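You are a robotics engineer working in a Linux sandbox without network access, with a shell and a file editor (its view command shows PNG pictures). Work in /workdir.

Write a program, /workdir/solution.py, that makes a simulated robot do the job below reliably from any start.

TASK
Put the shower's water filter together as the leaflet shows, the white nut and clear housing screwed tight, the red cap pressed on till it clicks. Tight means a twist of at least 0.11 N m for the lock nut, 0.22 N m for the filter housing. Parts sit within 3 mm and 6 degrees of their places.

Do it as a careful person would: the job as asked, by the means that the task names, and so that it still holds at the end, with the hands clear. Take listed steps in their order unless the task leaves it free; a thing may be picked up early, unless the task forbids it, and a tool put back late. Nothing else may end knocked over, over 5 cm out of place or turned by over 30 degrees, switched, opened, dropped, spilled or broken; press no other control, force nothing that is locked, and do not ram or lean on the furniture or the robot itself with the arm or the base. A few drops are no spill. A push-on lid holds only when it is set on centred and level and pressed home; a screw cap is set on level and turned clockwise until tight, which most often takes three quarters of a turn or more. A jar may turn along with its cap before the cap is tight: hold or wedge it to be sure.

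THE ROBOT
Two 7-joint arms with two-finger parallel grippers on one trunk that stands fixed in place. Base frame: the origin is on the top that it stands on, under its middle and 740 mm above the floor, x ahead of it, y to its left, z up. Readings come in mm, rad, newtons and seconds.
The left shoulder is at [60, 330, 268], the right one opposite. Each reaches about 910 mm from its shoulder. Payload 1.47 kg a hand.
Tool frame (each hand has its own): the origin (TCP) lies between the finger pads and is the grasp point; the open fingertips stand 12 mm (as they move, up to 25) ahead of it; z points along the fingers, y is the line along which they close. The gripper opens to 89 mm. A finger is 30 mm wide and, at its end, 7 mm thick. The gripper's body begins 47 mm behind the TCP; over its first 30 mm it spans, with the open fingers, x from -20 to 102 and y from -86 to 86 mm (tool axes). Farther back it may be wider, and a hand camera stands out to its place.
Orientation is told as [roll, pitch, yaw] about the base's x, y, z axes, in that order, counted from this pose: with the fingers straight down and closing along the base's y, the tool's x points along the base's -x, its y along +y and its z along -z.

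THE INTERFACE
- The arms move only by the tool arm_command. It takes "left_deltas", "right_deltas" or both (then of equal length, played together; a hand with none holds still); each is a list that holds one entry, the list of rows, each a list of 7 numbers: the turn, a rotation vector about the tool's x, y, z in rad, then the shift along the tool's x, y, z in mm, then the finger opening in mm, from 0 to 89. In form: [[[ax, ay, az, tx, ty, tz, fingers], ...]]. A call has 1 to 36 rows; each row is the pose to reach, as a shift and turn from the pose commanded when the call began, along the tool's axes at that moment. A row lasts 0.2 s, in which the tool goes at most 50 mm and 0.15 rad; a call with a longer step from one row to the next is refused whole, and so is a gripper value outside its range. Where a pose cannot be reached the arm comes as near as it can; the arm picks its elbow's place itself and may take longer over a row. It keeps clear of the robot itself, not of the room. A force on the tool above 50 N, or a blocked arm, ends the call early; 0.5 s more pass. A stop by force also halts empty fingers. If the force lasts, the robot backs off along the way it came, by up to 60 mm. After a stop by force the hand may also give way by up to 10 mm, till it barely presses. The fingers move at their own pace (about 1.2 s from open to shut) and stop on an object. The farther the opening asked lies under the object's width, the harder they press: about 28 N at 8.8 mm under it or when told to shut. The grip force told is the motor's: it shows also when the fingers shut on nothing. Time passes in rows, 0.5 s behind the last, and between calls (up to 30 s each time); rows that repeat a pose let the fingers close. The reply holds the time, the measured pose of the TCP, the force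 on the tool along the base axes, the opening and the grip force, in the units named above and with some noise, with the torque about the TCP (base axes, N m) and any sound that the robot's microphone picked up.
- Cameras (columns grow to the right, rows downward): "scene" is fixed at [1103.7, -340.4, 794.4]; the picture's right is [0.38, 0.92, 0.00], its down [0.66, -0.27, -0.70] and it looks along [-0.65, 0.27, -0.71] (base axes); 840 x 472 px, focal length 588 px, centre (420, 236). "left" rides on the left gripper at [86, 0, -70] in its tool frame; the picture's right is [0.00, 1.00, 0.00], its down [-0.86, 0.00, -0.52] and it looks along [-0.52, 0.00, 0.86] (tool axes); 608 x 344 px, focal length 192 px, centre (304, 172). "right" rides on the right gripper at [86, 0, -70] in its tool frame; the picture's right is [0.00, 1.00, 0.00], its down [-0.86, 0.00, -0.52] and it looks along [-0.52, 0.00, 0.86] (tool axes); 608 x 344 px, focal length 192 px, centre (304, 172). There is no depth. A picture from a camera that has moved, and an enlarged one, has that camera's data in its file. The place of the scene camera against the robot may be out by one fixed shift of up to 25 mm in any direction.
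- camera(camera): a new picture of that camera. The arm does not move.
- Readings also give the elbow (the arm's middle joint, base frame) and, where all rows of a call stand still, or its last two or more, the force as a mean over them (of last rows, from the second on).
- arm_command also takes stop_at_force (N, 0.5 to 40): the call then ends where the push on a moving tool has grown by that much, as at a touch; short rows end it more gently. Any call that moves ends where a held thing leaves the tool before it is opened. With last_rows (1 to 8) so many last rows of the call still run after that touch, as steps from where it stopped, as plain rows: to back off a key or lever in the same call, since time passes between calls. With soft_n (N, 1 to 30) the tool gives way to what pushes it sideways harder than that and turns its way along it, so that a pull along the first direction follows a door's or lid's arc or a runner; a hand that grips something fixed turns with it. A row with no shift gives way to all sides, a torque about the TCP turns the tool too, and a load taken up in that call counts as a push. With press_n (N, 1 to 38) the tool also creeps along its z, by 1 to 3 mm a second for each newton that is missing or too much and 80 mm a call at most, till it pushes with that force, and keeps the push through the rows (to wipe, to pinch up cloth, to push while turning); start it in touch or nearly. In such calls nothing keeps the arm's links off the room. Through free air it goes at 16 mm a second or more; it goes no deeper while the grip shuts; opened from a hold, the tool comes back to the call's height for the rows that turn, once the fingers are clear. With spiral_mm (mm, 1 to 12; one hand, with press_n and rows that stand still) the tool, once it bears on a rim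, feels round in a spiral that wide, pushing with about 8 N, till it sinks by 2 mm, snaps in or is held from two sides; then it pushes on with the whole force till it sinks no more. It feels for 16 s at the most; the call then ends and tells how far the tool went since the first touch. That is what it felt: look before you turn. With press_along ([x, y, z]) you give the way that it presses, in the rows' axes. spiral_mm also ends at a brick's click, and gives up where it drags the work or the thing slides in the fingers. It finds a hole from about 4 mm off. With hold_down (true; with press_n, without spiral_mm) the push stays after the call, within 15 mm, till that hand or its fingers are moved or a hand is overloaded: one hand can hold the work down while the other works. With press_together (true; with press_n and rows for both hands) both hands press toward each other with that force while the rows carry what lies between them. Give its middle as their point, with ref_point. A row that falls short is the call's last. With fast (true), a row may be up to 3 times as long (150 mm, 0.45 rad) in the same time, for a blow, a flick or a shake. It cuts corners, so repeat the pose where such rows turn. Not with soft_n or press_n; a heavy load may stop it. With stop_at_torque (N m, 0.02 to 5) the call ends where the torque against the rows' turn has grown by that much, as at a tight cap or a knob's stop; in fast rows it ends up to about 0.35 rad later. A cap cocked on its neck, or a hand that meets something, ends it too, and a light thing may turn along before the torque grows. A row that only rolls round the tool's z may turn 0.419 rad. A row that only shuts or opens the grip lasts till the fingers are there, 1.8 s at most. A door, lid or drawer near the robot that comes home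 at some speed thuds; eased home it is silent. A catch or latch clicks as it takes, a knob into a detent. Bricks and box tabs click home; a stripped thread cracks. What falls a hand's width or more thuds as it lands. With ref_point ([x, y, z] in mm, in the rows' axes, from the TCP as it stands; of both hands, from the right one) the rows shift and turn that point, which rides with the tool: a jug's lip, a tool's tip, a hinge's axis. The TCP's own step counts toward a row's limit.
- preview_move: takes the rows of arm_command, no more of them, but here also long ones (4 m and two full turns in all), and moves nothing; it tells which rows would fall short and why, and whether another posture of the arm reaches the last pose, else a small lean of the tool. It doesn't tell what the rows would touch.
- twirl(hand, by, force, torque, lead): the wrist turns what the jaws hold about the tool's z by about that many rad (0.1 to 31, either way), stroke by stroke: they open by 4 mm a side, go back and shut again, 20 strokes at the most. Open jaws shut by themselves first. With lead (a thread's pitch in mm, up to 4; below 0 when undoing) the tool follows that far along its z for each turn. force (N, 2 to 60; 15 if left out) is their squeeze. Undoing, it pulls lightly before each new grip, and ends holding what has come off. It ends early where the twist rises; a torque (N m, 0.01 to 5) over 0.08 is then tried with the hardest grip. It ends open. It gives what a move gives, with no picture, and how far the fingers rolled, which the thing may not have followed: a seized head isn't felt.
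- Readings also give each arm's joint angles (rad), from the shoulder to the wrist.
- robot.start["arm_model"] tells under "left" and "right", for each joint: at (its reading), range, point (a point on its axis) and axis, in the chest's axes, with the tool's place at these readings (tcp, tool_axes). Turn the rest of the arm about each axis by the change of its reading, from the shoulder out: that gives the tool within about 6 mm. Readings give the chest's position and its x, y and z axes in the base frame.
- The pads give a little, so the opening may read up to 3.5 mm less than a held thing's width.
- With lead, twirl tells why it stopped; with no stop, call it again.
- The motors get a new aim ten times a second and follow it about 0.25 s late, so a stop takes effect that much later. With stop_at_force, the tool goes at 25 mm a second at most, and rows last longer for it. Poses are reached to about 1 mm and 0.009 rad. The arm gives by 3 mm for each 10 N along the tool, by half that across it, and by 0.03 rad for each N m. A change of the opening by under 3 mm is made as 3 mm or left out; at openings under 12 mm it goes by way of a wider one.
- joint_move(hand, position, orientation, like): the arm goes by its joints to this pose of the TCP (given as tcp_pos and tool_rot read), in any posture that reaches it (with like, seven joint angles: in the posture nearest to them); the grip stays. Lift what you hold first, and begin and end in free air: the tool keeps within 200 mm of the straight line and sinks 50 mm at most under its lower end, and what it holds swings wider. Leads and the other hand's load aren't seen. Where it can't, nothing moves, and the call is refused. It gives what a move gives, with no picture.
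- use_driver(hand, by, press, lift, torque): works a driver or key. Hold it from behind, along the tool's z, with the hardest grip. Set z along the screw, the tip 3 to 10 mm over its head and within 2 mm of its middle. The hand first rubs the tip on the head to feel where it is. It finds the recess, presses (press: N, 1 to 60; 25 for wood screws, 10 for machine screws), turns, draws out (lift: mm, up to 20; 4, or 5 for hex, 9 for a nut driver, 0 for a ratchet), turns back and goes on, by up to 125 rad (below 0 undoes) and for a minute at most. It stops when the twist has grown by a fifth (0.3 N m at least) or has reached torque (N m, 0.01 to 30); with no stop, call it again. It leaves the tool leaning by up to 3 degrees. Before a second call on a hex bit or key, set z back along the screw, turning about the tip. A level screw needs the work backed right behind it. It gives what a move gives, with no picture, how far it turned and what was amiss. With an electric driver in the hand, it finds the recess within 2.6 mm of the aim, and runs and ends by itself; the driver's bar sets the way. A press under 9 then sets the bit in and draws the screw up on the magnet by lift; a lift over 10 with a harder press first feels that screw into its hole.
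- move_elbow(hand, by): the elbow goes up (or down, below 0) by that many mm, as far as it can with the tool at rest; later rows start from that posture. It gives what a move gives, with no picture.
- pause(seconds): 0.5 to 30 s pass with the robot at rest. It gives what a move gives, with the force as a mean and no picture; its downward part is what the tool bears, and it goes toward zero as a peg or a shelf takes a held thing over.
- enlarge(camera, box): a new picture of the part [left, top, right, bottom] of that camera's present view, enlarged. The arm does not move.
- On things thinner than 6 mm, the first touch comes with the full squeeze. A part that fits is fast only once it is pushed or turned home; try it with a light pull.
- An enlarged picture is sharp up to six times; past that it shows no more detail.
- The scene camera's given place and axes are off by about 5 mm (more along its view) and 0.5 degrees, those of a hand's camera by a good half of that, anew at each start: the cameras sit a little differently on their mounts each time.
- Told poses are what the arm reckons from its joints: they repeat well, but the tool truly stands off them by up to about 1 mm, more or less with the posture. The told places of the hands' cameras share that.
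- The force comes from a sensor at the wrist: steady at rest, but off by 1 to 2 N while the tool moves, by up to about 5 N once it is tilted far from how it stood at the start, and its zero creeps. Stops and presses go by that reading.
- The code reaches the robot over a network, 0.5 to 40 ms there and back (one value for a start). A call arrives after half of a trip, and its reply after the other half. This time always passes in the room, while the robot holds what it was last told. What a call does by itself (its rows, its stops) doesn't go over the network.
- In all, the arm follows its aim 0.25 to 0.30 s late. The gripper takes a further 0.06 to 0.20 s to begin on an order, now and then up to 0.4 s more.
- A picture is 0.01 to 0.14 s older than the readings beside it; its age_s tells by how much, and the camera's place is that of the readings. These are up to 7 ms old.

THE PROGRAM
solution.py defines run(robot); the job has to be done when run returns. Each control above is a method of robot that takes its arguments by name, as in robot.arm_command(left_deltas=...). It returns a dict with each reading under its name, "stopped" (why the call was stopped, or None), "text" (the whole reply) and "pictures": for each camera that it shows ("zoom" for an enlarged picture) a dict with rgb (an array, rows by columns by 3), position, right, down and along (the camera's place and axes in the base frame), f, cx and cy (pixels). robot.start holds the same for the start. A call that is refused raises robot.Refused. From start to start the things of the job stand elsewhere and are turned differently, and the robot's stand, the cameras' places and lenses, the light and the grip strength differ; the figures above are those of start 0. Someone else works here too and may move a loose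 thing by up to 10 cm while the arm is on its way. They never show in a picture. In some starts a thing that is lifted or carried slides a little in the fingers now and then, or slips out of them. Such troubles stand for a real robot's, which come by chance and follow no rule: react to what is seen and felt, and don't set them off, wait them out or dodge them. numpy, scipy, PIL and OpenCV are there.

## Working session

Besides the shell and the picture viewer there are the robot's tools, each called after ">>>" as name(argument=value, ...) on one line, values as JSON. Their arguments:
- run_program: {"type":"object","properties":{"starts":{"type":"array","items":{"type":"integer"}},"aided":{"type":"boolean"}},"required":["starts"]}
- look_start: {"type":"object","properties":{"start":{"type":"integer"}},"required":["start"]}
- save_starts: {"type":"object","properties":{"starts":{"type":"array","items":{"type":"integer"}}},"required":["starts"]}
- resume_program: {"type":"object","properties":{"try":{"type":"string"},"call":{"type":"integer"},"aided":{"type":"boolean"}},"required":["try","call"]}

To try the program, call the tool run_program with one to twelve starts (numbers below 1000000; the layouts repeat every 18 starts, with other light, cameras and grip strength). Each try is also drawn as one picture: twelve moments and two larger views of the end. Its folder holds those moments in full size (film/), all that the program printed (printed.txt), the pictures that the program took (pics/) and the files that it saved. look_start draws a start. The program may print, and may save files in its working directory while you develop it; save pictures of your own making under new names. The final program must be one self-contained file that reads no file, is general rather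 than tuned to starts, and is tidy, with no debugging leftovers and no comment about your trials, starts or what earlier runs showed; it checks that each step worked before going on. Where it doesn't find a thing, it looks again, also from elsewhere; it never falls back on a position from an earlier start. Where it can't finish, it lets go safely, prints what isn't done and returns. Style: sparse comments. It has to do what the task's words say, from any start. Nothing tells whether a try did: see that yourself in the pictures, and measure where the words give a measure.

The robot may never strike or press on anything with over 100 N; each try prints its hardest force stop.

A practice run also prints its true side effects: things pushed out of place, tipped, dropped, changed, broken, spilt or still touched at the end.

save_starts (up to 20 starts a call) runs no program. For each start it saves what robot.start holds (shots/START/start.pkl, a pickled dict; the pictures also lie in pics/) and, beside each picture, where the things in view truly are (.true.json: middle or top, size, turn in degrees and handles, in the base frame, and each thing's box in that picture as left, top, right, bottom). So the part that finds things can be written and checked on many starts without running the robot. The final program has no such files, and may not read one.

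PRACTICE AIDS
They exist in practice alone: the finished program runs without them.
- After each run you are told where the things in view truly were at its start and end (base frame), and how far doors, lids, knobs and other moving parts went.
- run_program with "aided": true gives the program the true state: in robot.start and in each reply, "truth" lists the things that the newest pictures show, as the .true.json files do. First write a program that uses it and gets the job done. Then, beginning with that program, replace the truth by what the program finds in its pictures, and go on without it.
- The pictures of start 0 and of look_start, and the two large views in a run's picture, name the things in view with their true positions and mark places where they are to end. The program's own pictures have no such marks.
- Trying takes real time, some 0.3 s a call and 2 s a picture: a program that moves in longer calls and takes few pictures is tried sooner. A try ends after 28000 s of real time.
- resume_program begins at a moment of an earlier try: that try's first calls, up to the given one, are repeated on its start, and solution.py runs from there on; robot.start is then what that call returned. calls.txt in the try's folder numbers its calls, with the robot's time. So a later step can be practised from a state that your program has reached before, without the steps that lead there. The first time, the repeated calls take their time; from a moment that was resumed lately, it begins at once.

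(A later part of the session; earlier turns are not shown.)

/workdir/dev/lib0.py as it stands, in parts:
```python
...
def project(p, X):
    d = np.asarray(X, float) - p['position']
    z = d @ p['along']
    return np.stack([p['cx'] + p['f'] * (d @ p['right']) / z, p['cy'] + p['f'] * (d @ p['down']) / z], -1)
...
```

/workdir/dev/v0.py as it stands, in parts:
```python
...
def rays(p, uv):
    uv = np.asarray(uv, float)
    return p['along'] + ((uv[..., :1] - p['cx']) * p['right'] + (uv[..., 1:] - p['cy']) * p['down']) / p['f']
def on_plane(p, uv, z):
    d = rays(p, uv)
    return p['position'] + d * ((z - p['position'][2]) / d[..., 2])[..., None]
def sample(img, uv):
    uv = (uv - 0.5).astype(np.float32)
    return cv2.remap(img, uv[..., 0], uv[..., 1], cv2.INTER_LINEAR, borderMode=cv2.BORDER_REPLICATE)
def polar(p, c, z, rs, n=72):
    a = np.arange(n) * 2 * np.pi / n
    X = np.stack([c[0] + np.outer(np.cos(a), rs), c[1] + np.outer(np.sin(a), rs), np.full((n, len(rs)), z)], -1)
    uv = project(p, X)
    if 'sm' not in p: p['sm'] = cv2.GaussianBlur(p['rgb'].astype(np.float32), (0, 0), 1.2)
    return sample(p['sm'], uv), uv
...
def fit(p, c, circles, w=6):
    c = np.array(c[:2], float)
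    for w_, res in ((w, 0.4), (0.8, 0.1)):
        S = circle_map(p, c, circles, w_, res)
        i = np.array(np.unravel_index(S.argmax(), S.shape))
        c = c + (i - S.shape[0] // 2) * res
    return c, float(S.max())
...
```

>>> run_program(starts=[19,20,22,25,28,30,33,34], aided=true)

```text
start 19: the program ran to its end; ended at 17 s after 21 calls; force stops 0; side effects: none; picture: runs/019_start19/film.png
truly, at the start (base frame, mm): water filter base middle [484.0, -107.0, 69.0], turned -71.0 degrees; sealing ring middle [636.0, -204.0, 14.0], turned 83.0 degrees; steel strainer middle [325.0, -140.0, 9.0], turned 90.0 degrees; gold cartridge middle [193.0, -237.0, 14.0], turned 101.0 degrees; orange cartridge middle [250.0, -140.0, 14.0], turned 90.0 degrees; black cartridge middle [325.0, -220.0, 14.0], turned 90.0 degrees; sediment pad middle [108.0, -216.0, 5.0], turned 89.0 degrees; lock nut middle [621.0, -121.0, 12.0], turned 83.0 degrees; filter housing middle [754.0, -162.0, 73.0], turned 83.0 degrees; dust cap middle [683.0, -128.0, 12.0], turned 83.0 degrees; small red t-shirt middle [296.0, 146.0, 11.0], its own corners (two of the hem, then the upper outer ends) [[269.0, 255.0, 12.0], [343.0, 255.0, 8.0], [362.0, 176.0, 9.0], [231.0, 174.0, 11.0]], the middle of its top edge [291.0, 258.0, 8.0], 27% lying open; filter layer tray middle [250.0, -180.0, 7.0], turned 0.0 degrees; filter leaflet middle [737.0, 139.0, 133.0], turned -9.0 degrees
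truly, at the end (base frame, mm): water filter base middle [484.0, -107.0, 69.0], turned -71.0 degrees; sealing ring middle [636.0, -204.0, 14.0], turned 83.0 degrees; steel strainer middle [325.0, -140.0, 9.0], turned 90.0 degrees; gold cartridge middle [193.0, -237.0, 14.0], turned 101.0 degrees; orange cartridge middle [250.0, -140.0, 14.0], turned 90.0 degrees; black cartridge middle [325.0, -220.0, 14.0], turned 90.0 degrees; sediment pad middle [108.0, -216.0, 5.0], turned 89.0 degrees; lock nut middle [621.0, -121.0, 12.0], turned 83.0 degrees; filter housing middle [754.0, -162.0, 73.0], turned 83.0 degrees; dust cap middle [683.0, -128.0, 12.0], turned 83.0 degrees; filter housing tray middle [690.0, -174.0, 7.0], turned -7.0 degrees; filter leaflet middle [737.0, 139.0, 133.0], turned -9.0 degrees
 t 3.9 l [249.3, 520.5, 399.4] [-0.002, 0.0, 0.0] F [0.1, -0.1, -0.2] M [0.02, 0.01, 0.01] w 88.9 0.1  [] 
 t 3.9 r [250.2, -520.0, 400.0] [0.0, 0.0, 0.0] F [0.3, 0.0, 0.0] M [-0.01, 0.06, -0.01] w 88.9 0.2  [] 
jm [ 0.66 -0.56 -0.48  2.29  0.46  1.22 -1.48] [0.648, -0.555, -0.466, 2.293, 0.468, 1.22, -1.477] 5.2
orange cartridge t 10.4 r [400.1, -169.9, 330.6] [0.002, 0.703, -1.566] F [0.0, 0.0, -0.1] M [0.02, 0.0, 0.02] w 53.8 0.1  [] 
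sediment pad t 12.0 r [257.9, -245.8, 329.1] [0.005, 0.702, -1.572] F [-0.1, -0.1, -0.4] M [0.06, 0.01, 0.0] w 53.8 0.1  [] 
water filter base t 14.5 r [369.2, -167.2, 330.2] [-0.001, 0.693, -2.656] F [0.1, -0.3, -0.3] M [0.05, -0.02, 0.02] w 53.8 0.0  [] 
sealing ring t 16.0 r [509.2, -231.7, 330.2] [-0.007, 0.702, -2.927] F [0.2, -0.3, -0.2] M [0.03, 0.0, 0.02] w 53.8 0.1  [] 
dust cap t 17.2 r [559.8, -167.9, 330.2] [0.007, 0.696, -2.833] F [0.1, 0.1, 0.0] M [-0.02, 0.01, 0.0] w 53.8 0.0  []

start 20: the program ran to its end; ended at 23 s after 23 calls; force stops 0; side effects: none; picture: runs/019_start20/film.png
truly, at the start (base frame, mm): water filter base middle [460.0, -3.0, 69.0], turned -50.0 degrees; sealing ring middle [551.0, 208.0, 14.0], turned 176.0 degrees; steel strainer middle [490.0, -125.0, 9.0], turned 180.0 degrees; gold cartridge middle [570.0, -216.0, 14.0], turned -9.0 degrees; orange cartridge middle [490.0, -200.0, 14.0], turned 180.0 degrees; black cartridge middle [570.0, -125.0, 14.0], turned 180.0 degrees; sediment pad middle [636.0, -292.0, 5.0], turned 132.0 degrees; lock nut middle [469.0, 189.0, 12.0], turned 176.0 degrees; filter housing middle [503.0, 324.0, 73.0], turned 176.0 degrees; dust cap middle [473.0, 252.0, 12.0], turned 176.0 degrees; filter leaflet middle [246.0, 164.0, 133.0], turned 92.0 degrees; filter layer tray middle [530.0, -200.0, 7.0], turned 90.0 degrees; small red t-shirt middle [204.0, -154.0, 11.0], its own corners (two of the hem, then the upper outer ends) [[95.0, -181.0, 12.0], [95.0, -107.0, 8.0], [174.0, -88.0, 9.0], [176.0, -219.0, 11.0]], the middle of its top edge [92.0, -159.0, 8.0], 27% lying open; filter housing tray middle [519.0, 260.0, 7.0], turned 86.0 degrees
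truly, at the end (base frame, mm): water filter base middle [460.0, -3.0, 69.0], turned -50.0 degrees; sealing ring middle [551.0, 208.0, 14.0], turned 176.0 degrees; steel strainer middle [490.0, -125.0, 9.0], turned 180.0 degrees; gold cartridge middle [570.0, -216.0, 14.0], turned -9.0 degrees; orange cartridge middle [490.0, -200.0, 14.0], turned 180.0 degrees; black cartridge middle [570.0, -125.0, 14.0], turned 180.0 degrees; sediment pad middle [636.0, -292.0, 5.0], turned 132.0 degrees; lock nut middle [469.0, 189.0, 12.0], turned 176.0 degrees; filter housing middle [503.0, 324.0, 73.0], turned 176.0 degrees; dust cap middle [473.0, 252.0, 12.0], turned 176.0 degrees; filter leaflet middle [246.0, 164.0, 133.0], turned 92.0 degrees; filter housing tray middle [519.0, 260.0, 7.0], turned 86.0 degrees
 t 3.9 l [249.3, 520.1, 399.7] [-0.002, 0.0, 0.0] F [0.0, 0.0, 0.3] M [-0.01, 0.0, 0.0] w 89.0 0.0  [] 
 t 3.9 r [249.5, -519.9, 399.9] [0.0, -0.002, 0.0] F [-0.1, 0.4, 0.0] M [-0.05, -0.01, 0.0] w 89.0 0.1  [] 
jm [ 0.29 -1.13 -0.    2.76 -0.    0.82  0.  ] [0.278, -1.133, 0.012, 2.751, 0.021, 0.829, -0.016] 4.3
orange cartridge t 9.5 r [365.4, -237.5, 330.0] [0.0, 0.707, -2.848] F [-1.1, 0.0, -0.3] M [0.01, -0.15, -0.01] w 54.1 0.0  [] 
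sediment pad t 11.0 r [506.8, -301.2, 329.7] [0.003, 0.698, -3.074] F [-0.8, -0.4, 0.1] M [0.04, -0.08, 0.03] w 54.1 0.1  [] 
water filter base t 13.2 r [358.9, -84.8, 330.2] [0.003, 0.698, -2.458] F [-0.9, 0.0, -0.8] M [0.05, -0.17, -0.06] w 54.1 0.0  [] 
jm [ 0.24 -0.88  0.    2.66 -0.    0.66 -0.  ] [0.237, -0.883, 0.005, 2.665, 0.002, 0.658, 0.0] 3.9
sealing ring t 21.5 l [425.2, 239.5, 330.4] [0.005, 0.693, 2.895] F [0.4, 0.5, -0.6] M [-0.08, -0.02, -0.03] w 54.1 0.0  [] 
dust cap t 22.8 l [345.4, 275.6, 329.0] [-0.006, 0.705, 2.953] F [0.7, 0.7, -0.5] M [-0.07, 0.03, -0.04] w 54.1 0.0  []

start 22: the program ran to its end; ended at 19 s after 21 calls; force stops 0; side effects: none; picture: runs/019_start22/film.png
truly, at the start (base frame, mm): water filter base middle [462.0, -177.0, 69.0], turned -150.0 degrees; sealing ring middle [660.0, -216.0, 14.0], turned 90.0 degrees; steel strainer middle [339.0, -188.0, 9.0], turned 81.0 degrees; gold cartridge middle [180.0, -72.0, 10.0], turned -96.0 degrees; orange cartridge middle [265.0, -176.0, 14.0], turned 81.0 degrees; black cartridge middle [326.0, -267.0, 14.0], turned 81.0 degrees; sediment pad middle [191.0, -164.0, 9.0], turned 81.0 degrees; lock nut middle [635.0, -135.0, 12.0], turned 90.0 degrees; filter housing middle [772.0, -160.0, 73.0], turned 90.0 degrees; dust cap middle [698.0, -135.0, 12.0], turned 90.0 degrees; filter layer tray middle [258.0, -216.0, 7.0], turned -9.0 degrees; filter leaflet middle [658.0, 125.0, 133.0], turned 3.0 degrees; small red t-shirt middle [296.0, 146.0, 11.0], its own corners (two of the hem, then the upper outer ends) [[269.0, 255.0, 12.0], [343.0, 255.0, 8.0], [362.0, 176.0, 9.0], [231.0, 174.0, 11.0]], the middle of its top edge [291.0, 258.0, 8.0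], 27% lying open; filter housing tray middle [710.0, -180.0, 7.0], turned 0.0 degrees
truly, at the end (base frame, mm): water filter base middle [462.0, -177.0, 69.0], turned -150.0 degrees; sealing ring middle [660.0, -216.0, 14.0], turned 90.0 degrees; steel strainer middle [339.0, -188.0, 9.0], turned 81.0 degrees; gold cartridge middle [180.0, -72.0, 10.0], turned -96.0 degrees; orange cartridge middle [265.0, -176.0, 14.0], turned 81.0 degrees; black cartridge middle [326.0, -267.0, 14.0], turned 81.0 degrees; sediment pad middle [191.0, -164.0, 9.0], turned 81.0 degrees; lock nut middle [635.0, -135.0, 12.0], turned 90.0 degrees; filter housing middle [772.0, -160.0, 73.0], turned 90.0 degrees; dust cap middle [698.0, -135.0, 12.0], turned 90.0 degrees; filter housing tray middle [710.0, -180.0, 7.0], turned 0.0 degrees; filter leaflet middle [658.0, 125.0, 133.0], turned 3.0 degrees
 t 4.0 l [250.3, 520.3, 399.8] [-0.005, -0.002, 0.0] F [-0.1, -0.2, -0.2] M [0.02, -0.02, 0.0] w 88.8 0.1  [] 
 t 4.0 r [250.3, -520.3, 399.8] [0.002, 0.0, 0.0] F [0.1, -0.1, 0.1] M [0.02, 0.02, 0.0] w 88.8 0.1  [] 
jm [ 0.51 -0.48 -0.46  2.23  0.51  1.31 -1.6 ] [0.506, -0.48, -0.459, 2.227, 0.508, 1.318, -1.606] 5.2
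orange cartridge t 10.5 r [415.5, -205.4, 329.6] [0.0, 0.698, -1.571] F [-0.6, -0.3, -1.3] M [0.15, -0.05, -0.03] w 54.0 0.1  [] 
sediment pad t 12.4 r [341.1, -193.2, 331.0] [-0.002, 0.703, -1.574] F [-0.5, -0.1, -1.2] M [0.13, -0.05, -0.04] w 54.0 0.1  [] 
water filter base t 15.2 r [341.0, -223.7, 329.3] [-0.005, 0.703, -2.78] F [0.8, -0.6, -0.4] M [0.05, 0.06, 0.12] w 54.0 0.1  [] 
sealing ring t 17.6 r [530.6, -240.3, 330.4] [0.0, 0.698, -2.955] F [0.8, -0.3, -0.3] M [0.0, 0.06, 0.08] w 54.0 0.0  [] 
dust cap t 18.8 r [574.4, -174.0, 330.4] [0.002, 0.7, -2.841] F [0.9, -0.8, -0.3] M [0.05, 0.05, 0.11] w 54.0 0.1  []

start 25: the program ran to its end; ended at 15 s after 21 calls; force stops 0; side effects: none; picture: runs/019_start25/film.png
truly, at the start (base frame, mm): water filter base middle [465.0, -114.0, 69.0], turned -41.0 degrees; sealing ring middle [650.0, -213.0, 14.0], turned 87.0 degrees; steel strainer middle [327.0, -166.0, 9.0], turned 89.0 degrees; gold cartridge middle [239.0, -264.0, 14.0], turned -119.0 degrees; orange cartridge middle [252.0, -165.0, 14.0], turned 89.0 degrees; black cartridge middle [326.0, -246.0, 14.0], turned 89.0 degrees; sediment pad middle [161.0, -183.0, 9.0], turned 123.0 degrees; lock nut middle [629.0, -131.0, 12.0], turned 87.0 degrees; filter housing middle [765.0, -161.0, 73.0], turned 87.0 degrees; dust cap middle [692.0, -133.0, 12.0], turned 87.0 degrees; filter leaflet middle [626.0, 80.0, 133.0], turned 1.0 degrees; filter layer tray middle [252.0, -205.0, 7.0], turned -1.0 degrees; small red t-shirt middle [296.0, 146.0, 11.0], its own corners (two of the hem, then the upper outer ends) [[269.0, 255.0, 12.0], [343.0, 255.0, 8.0], [362.0, 176.0, 9.0], [231.0, 174.0, 11.0]], the middle of its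 top edge [291.0, 258.0, 8.0], 27% lying open
truly, at the end (base frame, mm): water filter base middle [465.0, -114.0, 69.0], turned -41.0 degrees; sealing ring middle [650.0, -213.0, 14.0], turned 87.0 degrees; steel strainer middle [327.0, -166.0, 9.0], turned 89.0 degrees; gold cartridge middle [239.0, -264.0, 14.0], turned -119.0 degrees; orange cartridge middle [252.0, -165.0, 14.0], turned 89.0 degrees; black cartridge middle [326.0, -246.0, 14.0], turned 89.0 degrees; sediment pad middle [161.0, -183.0, 9.0], turned 123.0 degrees; lock nut middle [629.0, -131.0, 12.0], turned 87.0 degrees; filter housing middle [765.0, -161.0, 73.0], turned 87.0 degrees; dust cap middle [692.0, -133.0, 12.0], turned 87.0 degrees; filter leaflet middle [626.0, 80.0, 133.0], turned 1.0 degrees; filter housing tray middle [702.0, -179.0, 7.0], turned -3.0 degrees
 t 4.6 l [250.9, 519.7, 401.0] [0.0, 0.0, 0.002] F [0.0, 0.1, 0.1] M [-0.01, 0.01, -0.01] w 88.8 0.1  [] 
 t 4.6 r [249.9, -519.8, 399.6] [0.0, 0.0, 0.0] F [0.0, 0.0, -0.5] M [-0.01, 0.01, 0.0] w 88.8 0.1  [] 
jm [ 0.62 -0.56 -0.5   2.28  0.45  1.27 -1.52] [0.618, -0.557, -0.504, 2.276, 0.45, 1.269, -1.524] 2.4
orange cartridge t 8.4 r [401.7, -195.1, 330.1] [-0.004, 0.703, -1.572] F [-1.2, -0.9, 0.5] M [0.06, -0.13, -0.12] w 54.1 0.0  [] 
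sediment pad t 9.7 r [311.0, -212.6, 329.4] [0.002, 0.7, -1.574] F [-1.2, -1.1, 0.6] M [0.08, -0.13, -0.1] w 54.1 0.1  [] 
water filter base t 12.3 r [350.6, -175.2, 330.0] [-0.003, 0.703, -2.653] F [-1.3, -0.8, 1.4] M [0.03, -0.02, 0.01] w 54.1 0.0  [] 
sealing ring t 14.1 r [523.0, -238.3, 330.3] [0.004, 0.7, -2.944] F [-0.8, -0.8, 1.5] M [0.06, 0.02, 0.05] w 54.1 0.0  [] 
dust cap t 15.3 r [567.5, -171.5, 330.3] [0.005, 0.695, -2.834] F [-1.0, -0.4, 1.1] M [0.03, -0.01, 0.0] w 54.1 0.1  []

start 28: the program ran to its end; ended at 17 s after 21 calls; force stops 0; side effects: none; picture: runs/019_start28/film.png
truly, at the start (base frame, mm): water filter base middle [490.0, -181.0, 69.0], turned -45.0 degrees; sealing ring middle [656.0, -214.0, 14.0], turned 89.0 degrees; steel strainer middle [336.0, -175.0, 9.0], turned 77.0 degrees; gold cartridge middle [204.0, -247.0, 14.0], turned -15.0 degrees; orange cartridge middle [263.0, -157.0, 14.0], turned 77.0 degrees; black cartridge middle [318.0, -253.0, 14.0], turned 77.0 degrees; sediment pad middle [115.0, -105.0, 5.0], turned -86.0 degrees; lock nut middle [632.0, -132.0, 12.0], turned 89.0 degrees; filter housing middle [768.0, -159.0, 73.0], turned 89.0 degrees; dust cap middle [695.0, -133.0, 12.0], turned 89.0 degrees; filter leaflet middle [632.0, 80.0, 133.0], turned 3.0 degrees; small red t-shirt middle [296.0, 146.0, 11.0], its own corners (two of the hem, then the upper outer ends) [[269.0, 255.0, 12.0], [343.0, 255.0, 8.0], [362.0, 176.0, 9.0], [231.0, 174.0, 11.0]], the middle of its top edge [291.0, 258.0, 8.0], 27% lying open; filter layer tray middle [254.0, -196.0, 7.0], turned -13.0 degrees; filter housing tray middle [706.0, -178.0, 7.0], turned -1.0 degrees
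truly, at the end (base frame, mm): water filter base middle [490.0, -181.0, 69.0], turned -45.0 degrees; sealing ring middle [656.0, -214.0, 14.0], turned 89.0 degrees; steel strainer middle [336.0, -175.0, 9.0], turned 77.0 degrees; gold cartridge middle [204.0, -247.0, 14.0], turned -15.0 degrees; orange cartridge middle [263.0, -157.0, 14.0], turned 77.0 degrees; black cartridge middle [318.0, -253.0, 14.0], turned 77.0 degrees; sediment pad middle [115.0, -105.0, 5.0], turned -86.0 degrees; lock nut middle [632.0, -132.0, 12.0], turned 89.0 degrees; filter housing middle [768.0, -159.0, 73.0], turned 89.0 degrees; dust cap middle [695.0, -133.0, 12.0], turned 89.0 degrees; filter leaflet middle [632.0, 80.0, 133.0], turned 3.0 degrees; filter housing tray middle [706.0, -178.0, 7.0], turned -1.0 degrees
 t 4.5 l [249.6, 519.9, 400.4] [0.0, 0.0, 0.0] F [0.1, -0.1, 0.2] M [0.02, 0.01, 0.0] w 88.9 0.0  [] 
 t 4.5 r [249.7, -519.7, 399.9] [0.0, 0.0, 0.0] F [0.0, 0.3, 0.8] M [-0.04, 0.0, 0.0] w 88.9 0.0  [] 
jm [ 0.58 -0.5  -0.47  2.25  0.5   1.27 -1.55] [0.562, -0.492, -0.456, 2.243, 0.51, 1.274, -1.562] 5.1
orange cartridge t 10.8 r [412.8, -187.7, 330.7] [-0.002, 0.696, -1.571] F [-0.5, 0.2, 0.1] M [-0.04, -0.05, -0.05] w 53.9 0.1  [] 
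sediment pad t 12.3 r [264.8, -134.2, 329.0] [0.009, 0.702, -1.567] F [-0.4, -0.2, 0.2] M [0.0, -0.04, -0.04] w 53.9 0.0  [] 
water filter base t 14.9 r [366.9, -223.6, 329.5] [-0.002, 0.691, -2.815] F [0.1, 0.0, 0.4] M [-0.01, 0.06, 0.0] w 53.9 0.1  [] 
sealing ring t 16.4 r [529.5, -237.9, 330.5] [0.003, 0.7, -2.939] F [0.0, -0.5, 0.9] M [0.04, 0.08, 0.05] w 53.9 0.1  [] 
dust cap t 17.4 r [570.7, -171.7, 331.1] [-0.003, 0.703, -2.852] F [0.4, -0.9, 0.5] M [0.09, 0.09, 0.09] w 53.9 0.1  []

start 30: the program ran to its end; ended at 22 s after 23 calls; force stops 0; side effects: none; picture: runs/019_start30/film.png
truly, at the start (base frame, mm): water filter base middle [519.0, 157.0, 69.0], turned -169.0 degrees; sealing ring middle [566.0, 310.0, 14.0], turned 180.0 degrees; steel strainer middle [490.0, -25.0, 9.0], turned -180.0 degrees; gold cartridge middle [586.0, -103.0, 14.0], turned -55.0 degrees; orange cartridge middle [490.0, -100.0, 14.0], turned -180.0 degrees; black cartridge middle [570.0, -25.0, 14.0], turned -180.0 degrees; sediment pad middle [422.0, -209.0, 5.0], turned 8.0 degrees; lock nut middle [485.0, 285.0, 12.0], turned 180.0 degrees; filter housing middle [510.0, 422.0, 73.0], turned 180.0 degrees; dust cap middle [485.0, 348.0, 12.0], turned 180.0 degrees; filter leaflet middle [259.0, 278.0, 133.0], turned 80.0 degrees; filter housing tray middle [530.0, 360.0, 7.0], turned 90.0 degrees; filter layer tray middle [530.0, -100.0, 7.0], turned 90.0 degrees; small red t-shirt middle [204.0, -54.0, 11.0], its own corners (two of the hem, then the upper outer ends) [[95.0, -81.0, 12.0], [95.0, -7.0, 8.0], [174.0, 12.0, 9.0], [176.0, -119.0, 11.0]], the middle of its top edge [92.0, -59.0, 8.0], 27% lying open
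truly, at the end (base frame, mm): water filter base middle [519.0, 157.0, 69.0], turned -169.0 degrees; sealing ring middle [566.0, 310.0, 14.0], turned 180.0 degrees; steel strainer middle [490.0, -25.0, 9.0], turned -180.0 degrees; gold cartridge middle [586.0, -103.0, 14.0], turned -55.0 degrees; orange cartridge middle [490.0, -100.0, 14.0], turned -180.0 degrees; black cartridge middle [570.0, -25.0, 14.0], turned -180.0 degrees; sediment pad middle [422.0, -209.0, 5.0], turned 8.0 degrees; lock nut middle [485.0, 285.0, 12.0], turned 180.0 degrees; filter housing middle [510.0, 422.0, 73.0], turned 180.0 degrees; dust cap middle [485.0, 348.0, 12.0], turned 180.0 degrees; filter leaflet middle [259.0, 278.0, 133.0], turned 80.0 degrees; filter housing tray middle [530.0, 360.0, 7.0], turned 90.0 degrees
 t 3.9 l [249.9, 520.0, 399.5] [0.0, -0.002, -0.002] F [0.0, 0.2, 0.3] M [-0.03, 0.0, 0.0] w 88.7 0.0  [] 
 t 3.9 r [250.2, -520.3, 400.2] [0.0, -0.002, -0.002] F [0.1, 0.2, 0.0] M [-0.03, 0.02, 0.01] w 88.7 0.1  [] 
jm [ 0.49 -0.96  0.    2.69 -0.    0.71  0.  ] [0.482, -0.96, 0.01, 2.695, 0.007, 0.707, -0.005] 3.9
orange cartridge t 9.1 r [375.3, -161.6, 329.9] [-0.005, 0.7, -2.655] F [0.6, 1.1, -0.2] M [-0.11, 0.05, -0.06] w 54.1 0.1  [] 
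sediment pad t 11.5 r [572.1, -237.9, 330.0] [0.002, 0.703, -1.564] F [0.3, 0.1, 1.6] M [-0.15, 0.03, 0.02] w 54.1 0.1  [] 
jm [ 0.36 -0.95  0.    2.69  0.    0.7   0.  ] [0.36, -0.949, 0.0, 2.69, 0.007, 0.698, -0.003] 3.9
water filter base t 19.9 l [397.3, 202.8, 330.0] [-0.009, 0.698, 2.775] F [0.0, 0.2, 0.1] M [-0.02, 0.01, -0.01] w 54.1 0.0  [] 
sealing ring t 21.1 l [437.0, 316.2, 329.9] [0.007, 0.696, 3.105] F [-0.1, 0.5, 0.8] M [-0.05, 0.03, -0.03] w 54.1 0.1  [] 
dust cap t 22.3 l [354.3, 341.5, 329.2] [-0.003, 0.703, -3.101] F [0.2, 0.3, 0.3] M [-0.04, 0.05, -0.02] w 54.1 0.1  []

start 33: the program ran to its end; ended at 18 s after 21 calls; force stops 0; side effects: none; picture: runs/019_start33/film.png
truly, at the start (base frame, mm): water filter base middle [459.0, -164.0, 69.0], turned 95.0 degrees; sealing ring middle [642.0, -188.0, 14.0], turned 88.0 degrees; steel strainer middle [329.0, -124.0, 9.0], turned 95.0 degrees; gold cartridge middle [234.0, -213.0, 14.0], turned 123.0 degrees; orange cartridge middle [255.0, -130.0, 14.0], turned 95.0 degrees; black cartridge middle [336.0, -204.0, 14.0], turned 95.0 degrees; sediment pad middle [173.0, -289.0, 5.0], turned -67.0 degrees; lock nut middle [621.0, -106.0, 12.0], turned 88.0 degrees; filter housing middle [756.0, -137.0, 73.0], turned 88.0 degrees; dust cap middle [683.0, -109.0, 12.0], turned 88.0 degrees; filter leaflet middle [741.0, 147.0, 133.0], turned -3.0 degrees; filter housing tray middle [694.0, -154.0, 7.0], turned -2.0 degrees; small red t-shirt middle [296.0, 146.0, 11.0], its own corners (two of the hem, then the upper outer ends) [[269.0, 255.0, 12.0], [343.0, 255.0, 8.0], [362.0, 176.0, 9.0], [231.0, 174.0, 11.0]], the middle of its top edge [291.0, 258.0, 8.0],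 27% lying open; filter layer tray middle [258.0, -170.0, 7.0], turned 5.0 degrees
truly, at the end (base frame, mm): water filter base middle [459.0, -164.0, 69.0], turned 95.0 degrees; sealing ring middle [642.0, -188.0, 14.0], turned 88.0 degrees; steel strainer middle [329.0, -124.0, 9.0], turned 95.0 degrees; gold cartridge middle [234.0, -213.0, 14.0], turned 123.0 degrees; orange cartridge middle [255.0, -130.0, 14.0], turned 95.0 degrees; black cartridge middle [336.0, -204.0, 14.0], turned 95.0 degrees; sediment pad middle [173.0, -289.0, 5.0], turned -67.0 degrees; lock nut middle [621.0, -106.0, 12.0], turned 88.0 degrees; filter housing middle [756.0, -137.0, 73.0], turned 88.0 degrees; dust cap middle [683.0, -109.0, 12.0], turned 88.0 degrees; filter housing tray middle [694.0, -154.0, 7.0], turned -2.0 degrees; filter leaflet middle [741.0, 147.0, 133.0], turned -3.0 degrees; filter layer tray middle [258.0, -170.0, 7.0], turned 5.0 degrees
 t 4.6 l [250.0, 520.3, 401.1] [0.0, 0.0, 0.0] F [0.1, 0.0, 0.1] M [0.0, 0.02, 0.0] w 88.9 0.0  [] 
 t 4.6 r [250.0, -519.6, 399.7] [0.0, 0.0, -0.001] F [0.0, 0.0, -0.1] M [0.0, 0.0, 0.01] w 88.9 0.1  [] 
jm [ 0.67 -0.53 -0.47  2.28  0.48  1.2  -1.47] [0.644, -0.525, -0.449, 2.279, 0.497, 1.208, -1.485] 5.0
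orange cartridge t 10.9 r [405.0, -159.6, 330.8] [0.002, 0.696, -1.571] F [0.0, -0.1, 0.3] M [0.0, 0.04, 0.03] w 53.9 0.0  [] 
sediment pad t 12.5 r [323.1, -319.6, 329.1] [0.005, 0.698, -1.571] F [0.2, -0.2, 0.3] M [0.01, 0.07, 0.05] w 53.9 0.0  [] 
water filter base t 15.1 r [338.8, -213.8, 330.2] [-0.007, 0.695, -2.751] F [0.0, -0.4, 0.1] M [0.05, -0.01, 0.06] w 53.9 0.0  [] 
sealing ring t 16.7 r [515.8, -218.3, 331.0] [0.002, 0.7, -2.894] F [0.1, -0.2, 0.1] M [0.04, 0.01, 0.04] w 53.9 0.0  [] 
dust cap t 17.7 r [561.1, -151.8, 330.4] [0.004, 0.7, -2.807] F [0.2, -0.3, -0.1] M [0.05, 0.0, 0.05] w 53.9 0.1  []

start 34: the program ran to its end; ended at 18 s after 21 calls; force stops 0; side effects: none; picture: runs/019_start34/film.png
truly, at the start (base frame, mm): water filter base middle [475.0, -134.0, 69.0], turned 74.0 degrees; sealing ring middle [653.0, -186.0, 14.0], turned 83.0 degrees; steel strainer middle [325.0, -140.0, 9.0], turned 90.0 degrees; gold cartridge middle [104.0, -157.0, 10.0], turned -123.0 degrees; orange cartridge middle [250.0, -140.0, 14.0], turned 90.0 degrees; black cartridge middle [325.0, -220.0, 14.0], turned 90.0 degrees; sediment pad middle [199.0, -71.0, 5.0], turned 80.0 degrees; lock nut middle [638.0, -103.0, 12.0], turned 83.0 degrees; filter housing middle [771.0, -144.0, 73.0], turned 83.0 degrees; dust cap middle [700.0, -110.0, 12.0], turned 83.0 degrees; filter leaflet middle [649.0, 134.0, 133.0], turned 7.0 degrees; small red t-shirt middle [296.0, 146.0, 11.0], its own corners (two of the hem, then the upper outer ends) [[269.0, 255.0, 12.0], [343.0, 255.0, 8.0], [362.0, 176.0, 9.0], [231.0, 174.0, 11.0]], the middle of its top edge [291.0, 258.0, 8.0], 27% lying open; filter layer tray middle [250.0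, -180.0, 7.0], turned 0.0 degrees; filter housing tray middle [707.0, -156.0, 7.0], turned -7.0 degrees
truly, at the end (base frame, mm): water filter base middle [475.0, -134.0, 69.0], turned 74.0 degrees; sealing ring middle [653.0, -186.0, 14.0], turned 83.0 degrees; steel strainer middle [325.0, -140.0, 9.0], turned 90.0 degrees; gold cartridge middle [104.0, -157.0, 10.0], turned -123.0 degrees; orange cartridge middle [250.0, -140.0, 14.0], turned 90.0 degrees; black cartridge middle [325.0, -220.0, 14.0], turned 90.0 degrees; sediment pad middle [199.0, -71.0, 5.0], turned 80.0 degrees; lock nut middle [638.0, -103.0, 12.0], turned 83.0 degrees; filter housing middle [771.0, -144.0, 73.0], turned 83.0 degrees; dust cap middle [700.0, -110.0, 12.0], turned 83.0 degrees; filter housing tray middle [707.0, -156.0, 7.0], turned -7.0 degrees; filter leaflet middle [649.0, 134.0, 133.0], turned 7.0 degrees
 t 4.6 l [250.1, 519.7, 400.1] [0.0, 0.0, 0.0] F [0.1, 0.1, 0.0] M [-0.01, 0.01, 0.0] w 88.7 0.0  [] 
 t 4.6 r [249.9, -519.9, 400.1] [0.002, 0.003, 0.002] F [0.1, -0.1, -0.3] M [0.01, 0.02, 0.0] w 88.7 0.1  [] 
jm [ 0.66 -0.56 -0.48  2.29  0.46  1.22 -1.47] [0.641, -0.548, -0.463, 2.285, 0.473, 1.23, -1.482] 5.0
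orange cartridge t 10.8 r [400.1, -169.9, 329.7] [0.012, 0.702, -1.562] F [-0.2, 0.0, 0.0] M [0.01, 0.0, -0.01] w 54.0 0.0  [] 
sediment pad t 12.2 r [349.7, -100.7, 330.1] [-0.004, 0.696, -1.581] F [0.1, 0.0, -0.3] M [0.03, 0.02, 0.02] w 54.0 0.0  [] 
water filter base t 14.6 r [357.3, -189.8, 328.8] [-0.007, 0.698, -2.704] F [0.3, 0.6, -0.4] M [-0.03, -0.02, 0.02] w 54.0 0.2  [] 
sealing ring t 16.3 r [526.9, -216.3, 331.0] [-0.002, 0.701, -2.902] F [0.4, 0.2, -0.6] M [-0.01, -0.04, 0.02] w 54.0 0.0  [] 
dust cap t 17.5 r [577.7, -152.0, 331.0] [0.007, 0.703, -2.807] F [0.6, -0.1, -0.4] M [0.05, 0.0, 0.08] w 54.0 0.1  []
```

```bash
cd /workdir; ls -la --time-style=full-iso runs/*/D.pkl runs/*/calls.txt | tail -22
```

```text
-rw-r--r-- 1 agent agent     4412 1970-01-01 00:00:00.000000000 +0000 runs/014_start3/calls.txt
-rw-r--r-- 1 agent agent  5024556 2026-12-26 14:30:53.799437253 +0000 runs/015_start3/D.pkl
-rw-r--r-- 1 agent agent     5348 1970-01-01 00:00:00.000000000 +0000 runs/015_start3/calls.txt
-rw-r--r-- 1 agent agent     5471 1970-01-01 00:00:00.000000000 +0000 runs/016_start3/calls.txt
-rw-r--r-- 1 agent agent     6159 1970-01-01 00:00:00.000000000 +0000 runs/017_start3/calls.txt
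-rw-r--r-- 1 agent agent     7040 1970-01-01 00:00:00.000000000 +0000 runs/018_start3/calls.txt
-rw-r--r-- 1 agent agent 11606963 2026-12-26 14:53:07.885597826 +0000 runs/019_start19/D.pkl
-rw-r--r-- 1 agent agent      384 1970-01-01 00:00:00.000000000 +0000 runs/019_start19/calls.txt
-rw-r--r-- 1 agent agent 11606981 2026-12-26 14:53:12.765598060 +0000 runs/019_start20/D.pkl
-rw-r--r-- 1 agent agent      424 1970-01-01 00:00:00.000000000 +0000 runs/019_start20/calls.txt
-rw-r--r-- 1 agent agent 11606980 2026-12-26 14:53:09.285597893 +0000 runs/019_start22/D.pkl
-rw-r--r-- 1 agent agent      384 1970-01-01 00:00:00.000000000 +0000 runs/019_start22/calls.txt
-rw-r--r-- 1 agent agent 11606976 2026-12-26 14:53:31.037598933 +0000 runs/019_start25/D.pkl
-rw-r--r-- 1 agent agent      378 1970-01-01 00:00:00.000000000 +0000 runs/019_start25/calls.txt
-rw-r--r-- 1 agent agent 11606977 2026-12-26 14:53:31.893598974 +0000 runs/019_start28/D.pkl
-rw-r--r-- 1 agent agent      384 1970-01-01 00:00:00.000000000 +0000 runs/019_start28/calls.txt
-rw-r--r-- 1 agent agent 11607005 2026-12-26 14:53:37.249599230 +0000 runs/019_start30/D.pkl
-rw-r--r-- 1 agent agent      424 1970-01-01 00:00:00.000000000 +0000 runs/019_start30/calls.txt
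-rw-r--r-- 1 agent agent 11606956 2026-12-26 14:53:08.441597853 +0000 runs/019_start33/D.pkl
-rw-r--r-- 1 agent agent      384 1970-01-01 00:00:00.000000000 +0000 runs/019_start33/calls.txt
-rw-r--r-- 1 agent agent 11606984 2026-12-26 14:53:28.569598815 +0000 runs/019_start34/D.pkl
-rw-r--r-- 1 agent agent      384 1970-01-01 00:00:00.000000000 +0000 runs/019_start34/calls.txt
```

```bash
cd /workdir; cat > dev/data.py <<'EOF'
import pickle, glob, numpy as np
def load(pat='runs/019_*'):
    return {int(f.split('start')[1].split('/')[0]): pickle.load(open(f,'rb')) for f in sorted(glob.glob(pat+'/D.pkl'))}
EOF
python3 - <<'EOF'
import sys; sys.path.insert(0,'dev')
from data import *; from PIL import Image
A=load()
rows=[]
for s in (19,20,25,33):
    D=[d for d in A[s]['D'] if d['tag']=='hover']
    rows.append(np.hstack([D[i]['pic']['rgb'] for i in (0,2,4)]))
Image.fromarray(np.vstack(rows)).save('/tmp/m.png')
print(A[19]['start']['arm_model']['right'])
EOF
```

```text
{'at': [-0.79814, -0.55414, 0.45483, 2.28115, 0.23806, 1.37357, 2.6899], 'range': [[-3.05433, 3.05433], [-2.02458, 2.05949], [-3.05433, 3.05433], [-0.05236, 3.15905], [-3.05433, 3.05433], [-1.65806, 3.10669], [-3.05433, 3.05433]], 'point': [[60.0, -330.0, 0.0], [60.0, -330.0, 0.0], [-47.6, -219.6, 249.2], [-3.1, -232.2, 274.0], [320.3, -368.8, 280.7], [320.3, -368.8, 280.7], [388.7, -401.9, 183.6]], 'axis': [[0.0, 0.0, 1.0], [0.7161, 0.698, 0.0], [-0.3673, 0.3768, 0.8503], [0.3825, 0.8946, -0.2312], [0.8823, -0.4279, -0.1962], [0.4364, 0.8997, 0.0001], [-0.0002, 0.0002, -1.0]], 'slides': [False, False, False, False, False, False, False], 'tcp': [388.7, -401.9, 33.8], 'tool_axes': [[-1.0, 0.0, 0.0002], [0.0, 1.0, 0.0002], [-0.0002, 0.0002, -1.0]]}
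```

View /tmp/m.png

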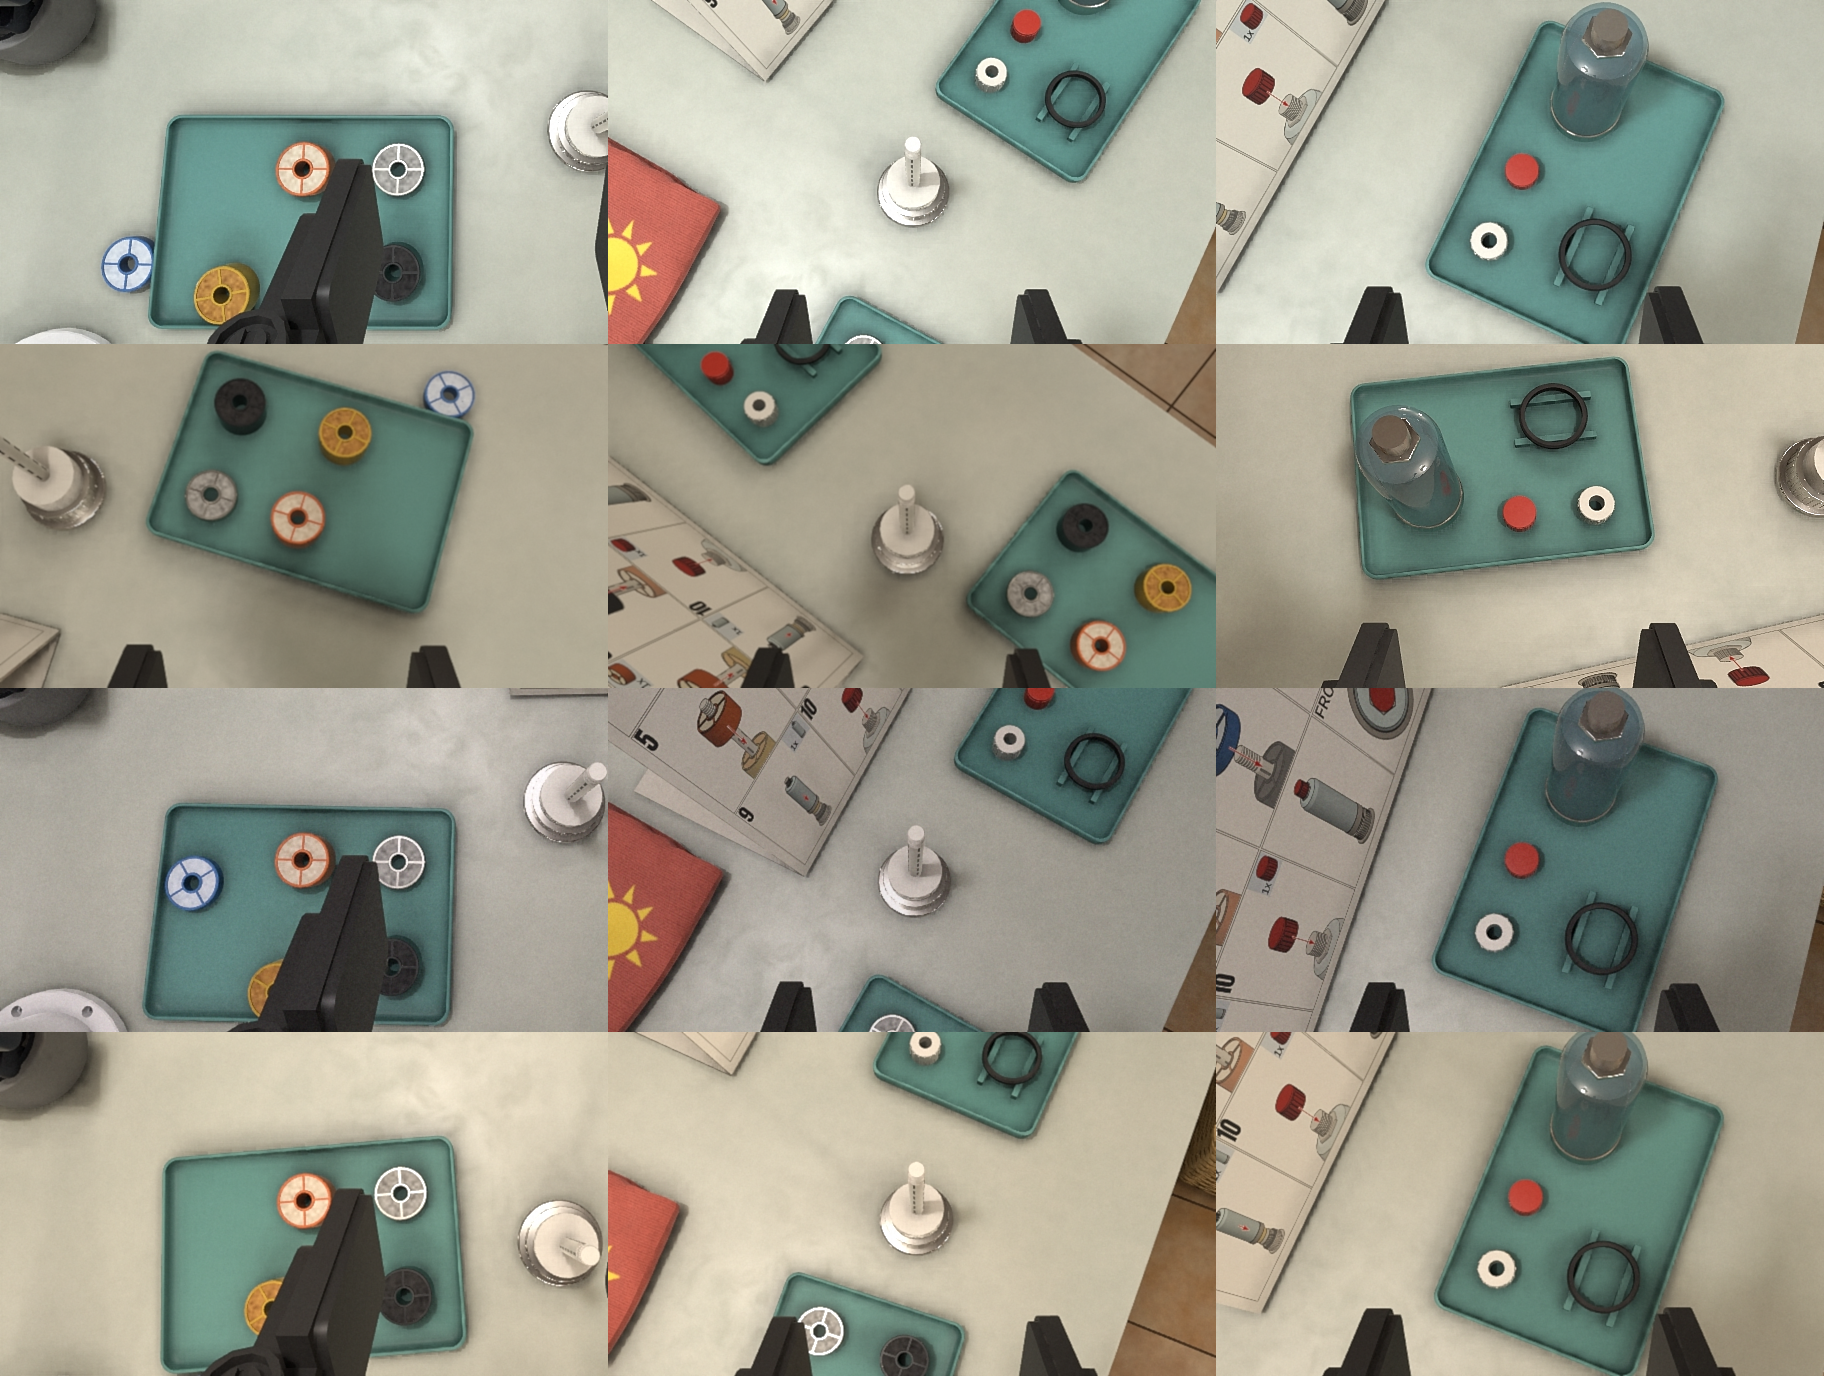

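```bash
cd /workdir; cat > dev/t1.py <<'EOF'
import sys,json; sys.path.insert(0,'dev')
exec(open('dev/lib0.py').read()); exec(open('dev/v0.py').read())
from data import *
A=load()
def white(p):
    H,W=p['rgb'].shape[:2]; uv=np.stack(np.meshgrid(np.arange(2,W,4),np.arange(2,H,4)),-1).reshape(-1,2)
    X=on_plane(p,uv,0); ok=(X[:,0]>50)&(X[:,0]<800)&(abs(X[:,1])<400)&(rays(p,uv)[:,2]<0)
    c=p['rgb'][uv[ok,1],uv[ok,0]].astype(float)+12; l=np.log(c)
    c=l[(np.ptp(l,axis=1)<0.33)]; c=c[c.mean(1)>np.percentile(c.mean(1),30)]
    return np.median(c,0)
M={'steel strainer':(10,[6.4,21.05],(8.5,20.5)),'gold cartridge':(20,[6.4,21.05],(8.5,20.5)),'orange cartridge':(20,[6.4,21.05],(8.5,20.5)),'black cartridge':(20,[6.4,21.05],(8.5,20.5)),'sediment pad':(10,[6.4,21.05],(8.5,20.5)),
'lock nut':(16,[6.1,14],(7.5,13)),'dust cap':(16,[13.15],(0,12)),'sealing ring':(4,[24.1,28.7],(25.2,27.6))}
out={}
for s,a in A.items():
    T=a['T']; Wh={}
    for d in a['D']:
        if d['tag'] in('scene','wide'): Wh[d.get('h','scene')]=white(d['pic'])
    for h in('left','right'): Wh.setdefault(h,white(a['start']['pictures'][h]))
    print(s,{k:np.exp(v).round().astype(int).tolist() for k,v in Wh.items()}, np.exp(white(a['start']['pictures']['right'])).round())
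    for n,(ht,rs,band) in M.items():
        if n not in T: continue
        t=T[n]; z=t['foot_top_z'][0]+ht
        for d in a['D']:
            if d['tag'] not in('scene','hover'): continue
            p=d['pic']; u=project(p,np.r_[t['centre'][:2],z]); H,W=p['rgb'].shape[:2]
            if not(25<u[0]<W-25 and 25<u[1]<H-25): continue
            c,sc=fit(p,t['centre'],[(r,z) for r in rs],w=32 if d['tag']=='scene' else 8)
            v,_=polar(p,c,z,np.linspace(*band,8)); l=np.log(v.reshape(-1,3)+12).mean(0)-Wh[d.get('h','scene')]
            out.setdefault((n,d['tag']),[]).append([sc,l.mean(),l[0]-l[1],l[2]-l[1],np.linalg.norm(c-t['centre'][:2])])
np.set_printoptions(precision=2,suppress=True,linewidth=200)
for k,v in sorted(out.items()):
    v=np.array(v); print(k[0][:8],k[1],len(v),np.percentile(v,15,0),np.median(v,0),np.percentile(v,90,0))
EOF
python3 dev/t1.py
```

```text
19 {'scene': [194, 186, 169], 'right': [224, 225, 210], 'left': [199, 203, 189]} [214. 215. 199.]
20 {'scene': [212, 206, 186], 'right': [184, 174, 154], 'left': [211, 200, 179]} [190. 182. 161.]
22 {'scene': [189, 184, 164], 'right': [197, 183, 159], 'left': [213, 202, 185]} [190. 177. 153.]
25 {'scene': [198, 196, 185], 'right': [188, 180, 170], 'left': [193, 189, 176]} [191. 185. 174.]
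28 {'scene': [189, 174, 150], 'right': [191, 181, 158], 'left': [218, 201, 172]} [180. 173. 152.]
30 {'scene': [190, 184, 169], 'right': [164, 158, 144], 'left': [176, 171, 156]} [174. 166. 152.]
33 {'scene': [180, 174, 157], 'right': [211, 201, 178], 'left': [209, 192, 169]} [227. 216. 191.]
34 {'scene': [186, 179, 165], 'right': [201, 196, 179], 'left': [189, 188, 175]} [178. 175. 160.]
black ca hover 15 [ 0.25 -1.22 -0.02  0.04  2.45] [ 0.46 -1.14 -0.01  0.06  3.54] [ 0.52 -1.08  0.    0.07  6.07]
black ca scene 8 [ 0.45 -1.14 -0.05  0.06  5.46] [ 0.47 -1.14 -0.04  0.06 13.81] [ 0.51 -1.12 -0.02  0.07 21.38]
dust cap hover 17 [ 0.48 -0.74  0.81 -0.06  2.25] [ 0.51 -0.67  0.84 -0.05  3.83] [ 0.53 -0.63  0.87 -0.04  5.54]
dust cap scene 8 [ 0.3  -0.51  0.47 -0.02  9.37] [ 0.35 -0.39  0.55  0.01 13.08] [ 0.41 -0.11  0.75  0.04 25.55]
gold car hover 17 [ 0.54 -0.65  0.21 -0.53  1.97] [ 0.6  -0.42  0.26 -0.52  3.61] [ 0.67 -0.36  0.28 -0.31  6.06]
gold car scene 8 [ 0.35 -0.44  0.22 -0.49  9.44] [ 0.38 -0.42  0.23 -0.48 13.38] [ 0.46 -0.41  0.24 -0.46 21.5 ]
lock nut hover 22 [0.66 0.05 0.01 0.02 1.38] [0.7  0.12 0.01 0.02 3.35] [0.73 0.16 0.02 0.02 5.21]
lock nut scene 8 [ 0.51  0.08 -0.01  0.02  8.53] [ 0.56  0.14  0.    0.03 13.05] [ 0.59  0.18  0.01  0.04 21.57]
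orange c hover 16 [ 0.61 -0.13  0.14 -0.08  1.33] [ 0.65 -0.05  0.16 -0.08  3.63] [ 0.67  0.03  0.17 -0.06  5.98]
orange c scene 8 [ 0.46 -0.09  0.14 -0.08  5.68] [ 0.5  -0.08  0.16 -0.07 13.81] [ 0.55 -0.05  0.17 -0.06 23.29]
sealing  hover 22 [ 0.46 -1.3  -0.06  0.04  1.26] [ 0.48 -1.25 -0.04  0.04  3.73] [ 0.52 -1.18 -0.03  0.05  5.99]
sealing  scene 8 [ 0.42 -1.41 -0.12  0.03  8.47] [ 0.45 -1.3  -0.1   0.04 12.01] [ 0.47 -1.2  -0.09  0.05 16.81]
sediment hover 15 [ 0.53 -0.12 -0.09  0.15  1.51] [ 0.55 -0.06 -0.07  0.16  2.8 ] [ 0.63  0.02 -0.06  0.17  5.77]
sediment scene 8 [ 0.38 -0.04 -0.08  0.15  6.91] [ 0.45 -0.02 -0.07  0.16 15.01] [ 0.54  0.03 -0.07  0.17 21.53]
steel st hover 16 [ 0.53 -0.26 -0.    0.03  1.94] [ 0.67 -0.17  0.    0.04  2.97] [ 0.72 -0.07  0.01  0.05  5.78]
steel st scene 8 [ 0.38 -0.31 -0.02  0.03  6.07] [ 0.43 -0.27 -0.01  0.03 13.63] [ 0.45 -0.23 -0.01  0.04 22.48]
```

```bash
cd /workdir; cat > dev/t2.py <<'EOF'
import sys,json; sys.path.insert(0,'dev')
exec(open('dev/lib0.py').read()); exec(open('dev/v0.py').read())
from data import *
A=load(); ims=[]
for s,i in ((19,8),(25,8),(20,8),(30,0)):
    a=A[s]; t=a['T']['filter leaflet']; d=[d for d in a['D'] if d['tag']=='wide'][-1] if i else a['D'][0]; p=d['pic']
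    y=np.radians(t['yaw']); ex=np.array([np.cos(y),np.sin(y),0]); ey=np.array([-ex[1],ex[0],0]); c=np.r_[t['centre'][:2],0]
    U,V=np.meshgrid(np.arange(-250,250,0.6),np.arange(300,-30,-0.6))
    X=c+U[...,None]*ex+V[...,None]*[0,0,1]+(-96.5*(1-V/265))[...,None]*ey
    im=sample(p['rgb'],project(p,X)).copy()
    for u in range(-200,201,50): cv2.putText(im,str(u),(int((u+250)/0.6),545),0,0.4,(255,0,255)); cv2.line(im,(int((u+250)/0.6),520),(int((u+250)/0.6),535),(255,0,255))
    for v in range(0,300,50): cv2.putText(im,str(v),(15,int((300-v)/0.6)),0,0.4,(255,0,255)); cv2.line(im,(0,int((300-v)/0.6)),(14,int((300-v)/0.6)),(255,0,255))
    ims.append(im)
Image.fromarray(np.vstack([np.hstack(ims[:2]),np.hstack(ims[2:])])).save('/tmp/m.png')
EOF
python3 dev/t2.py
```

```text
(no output)
```

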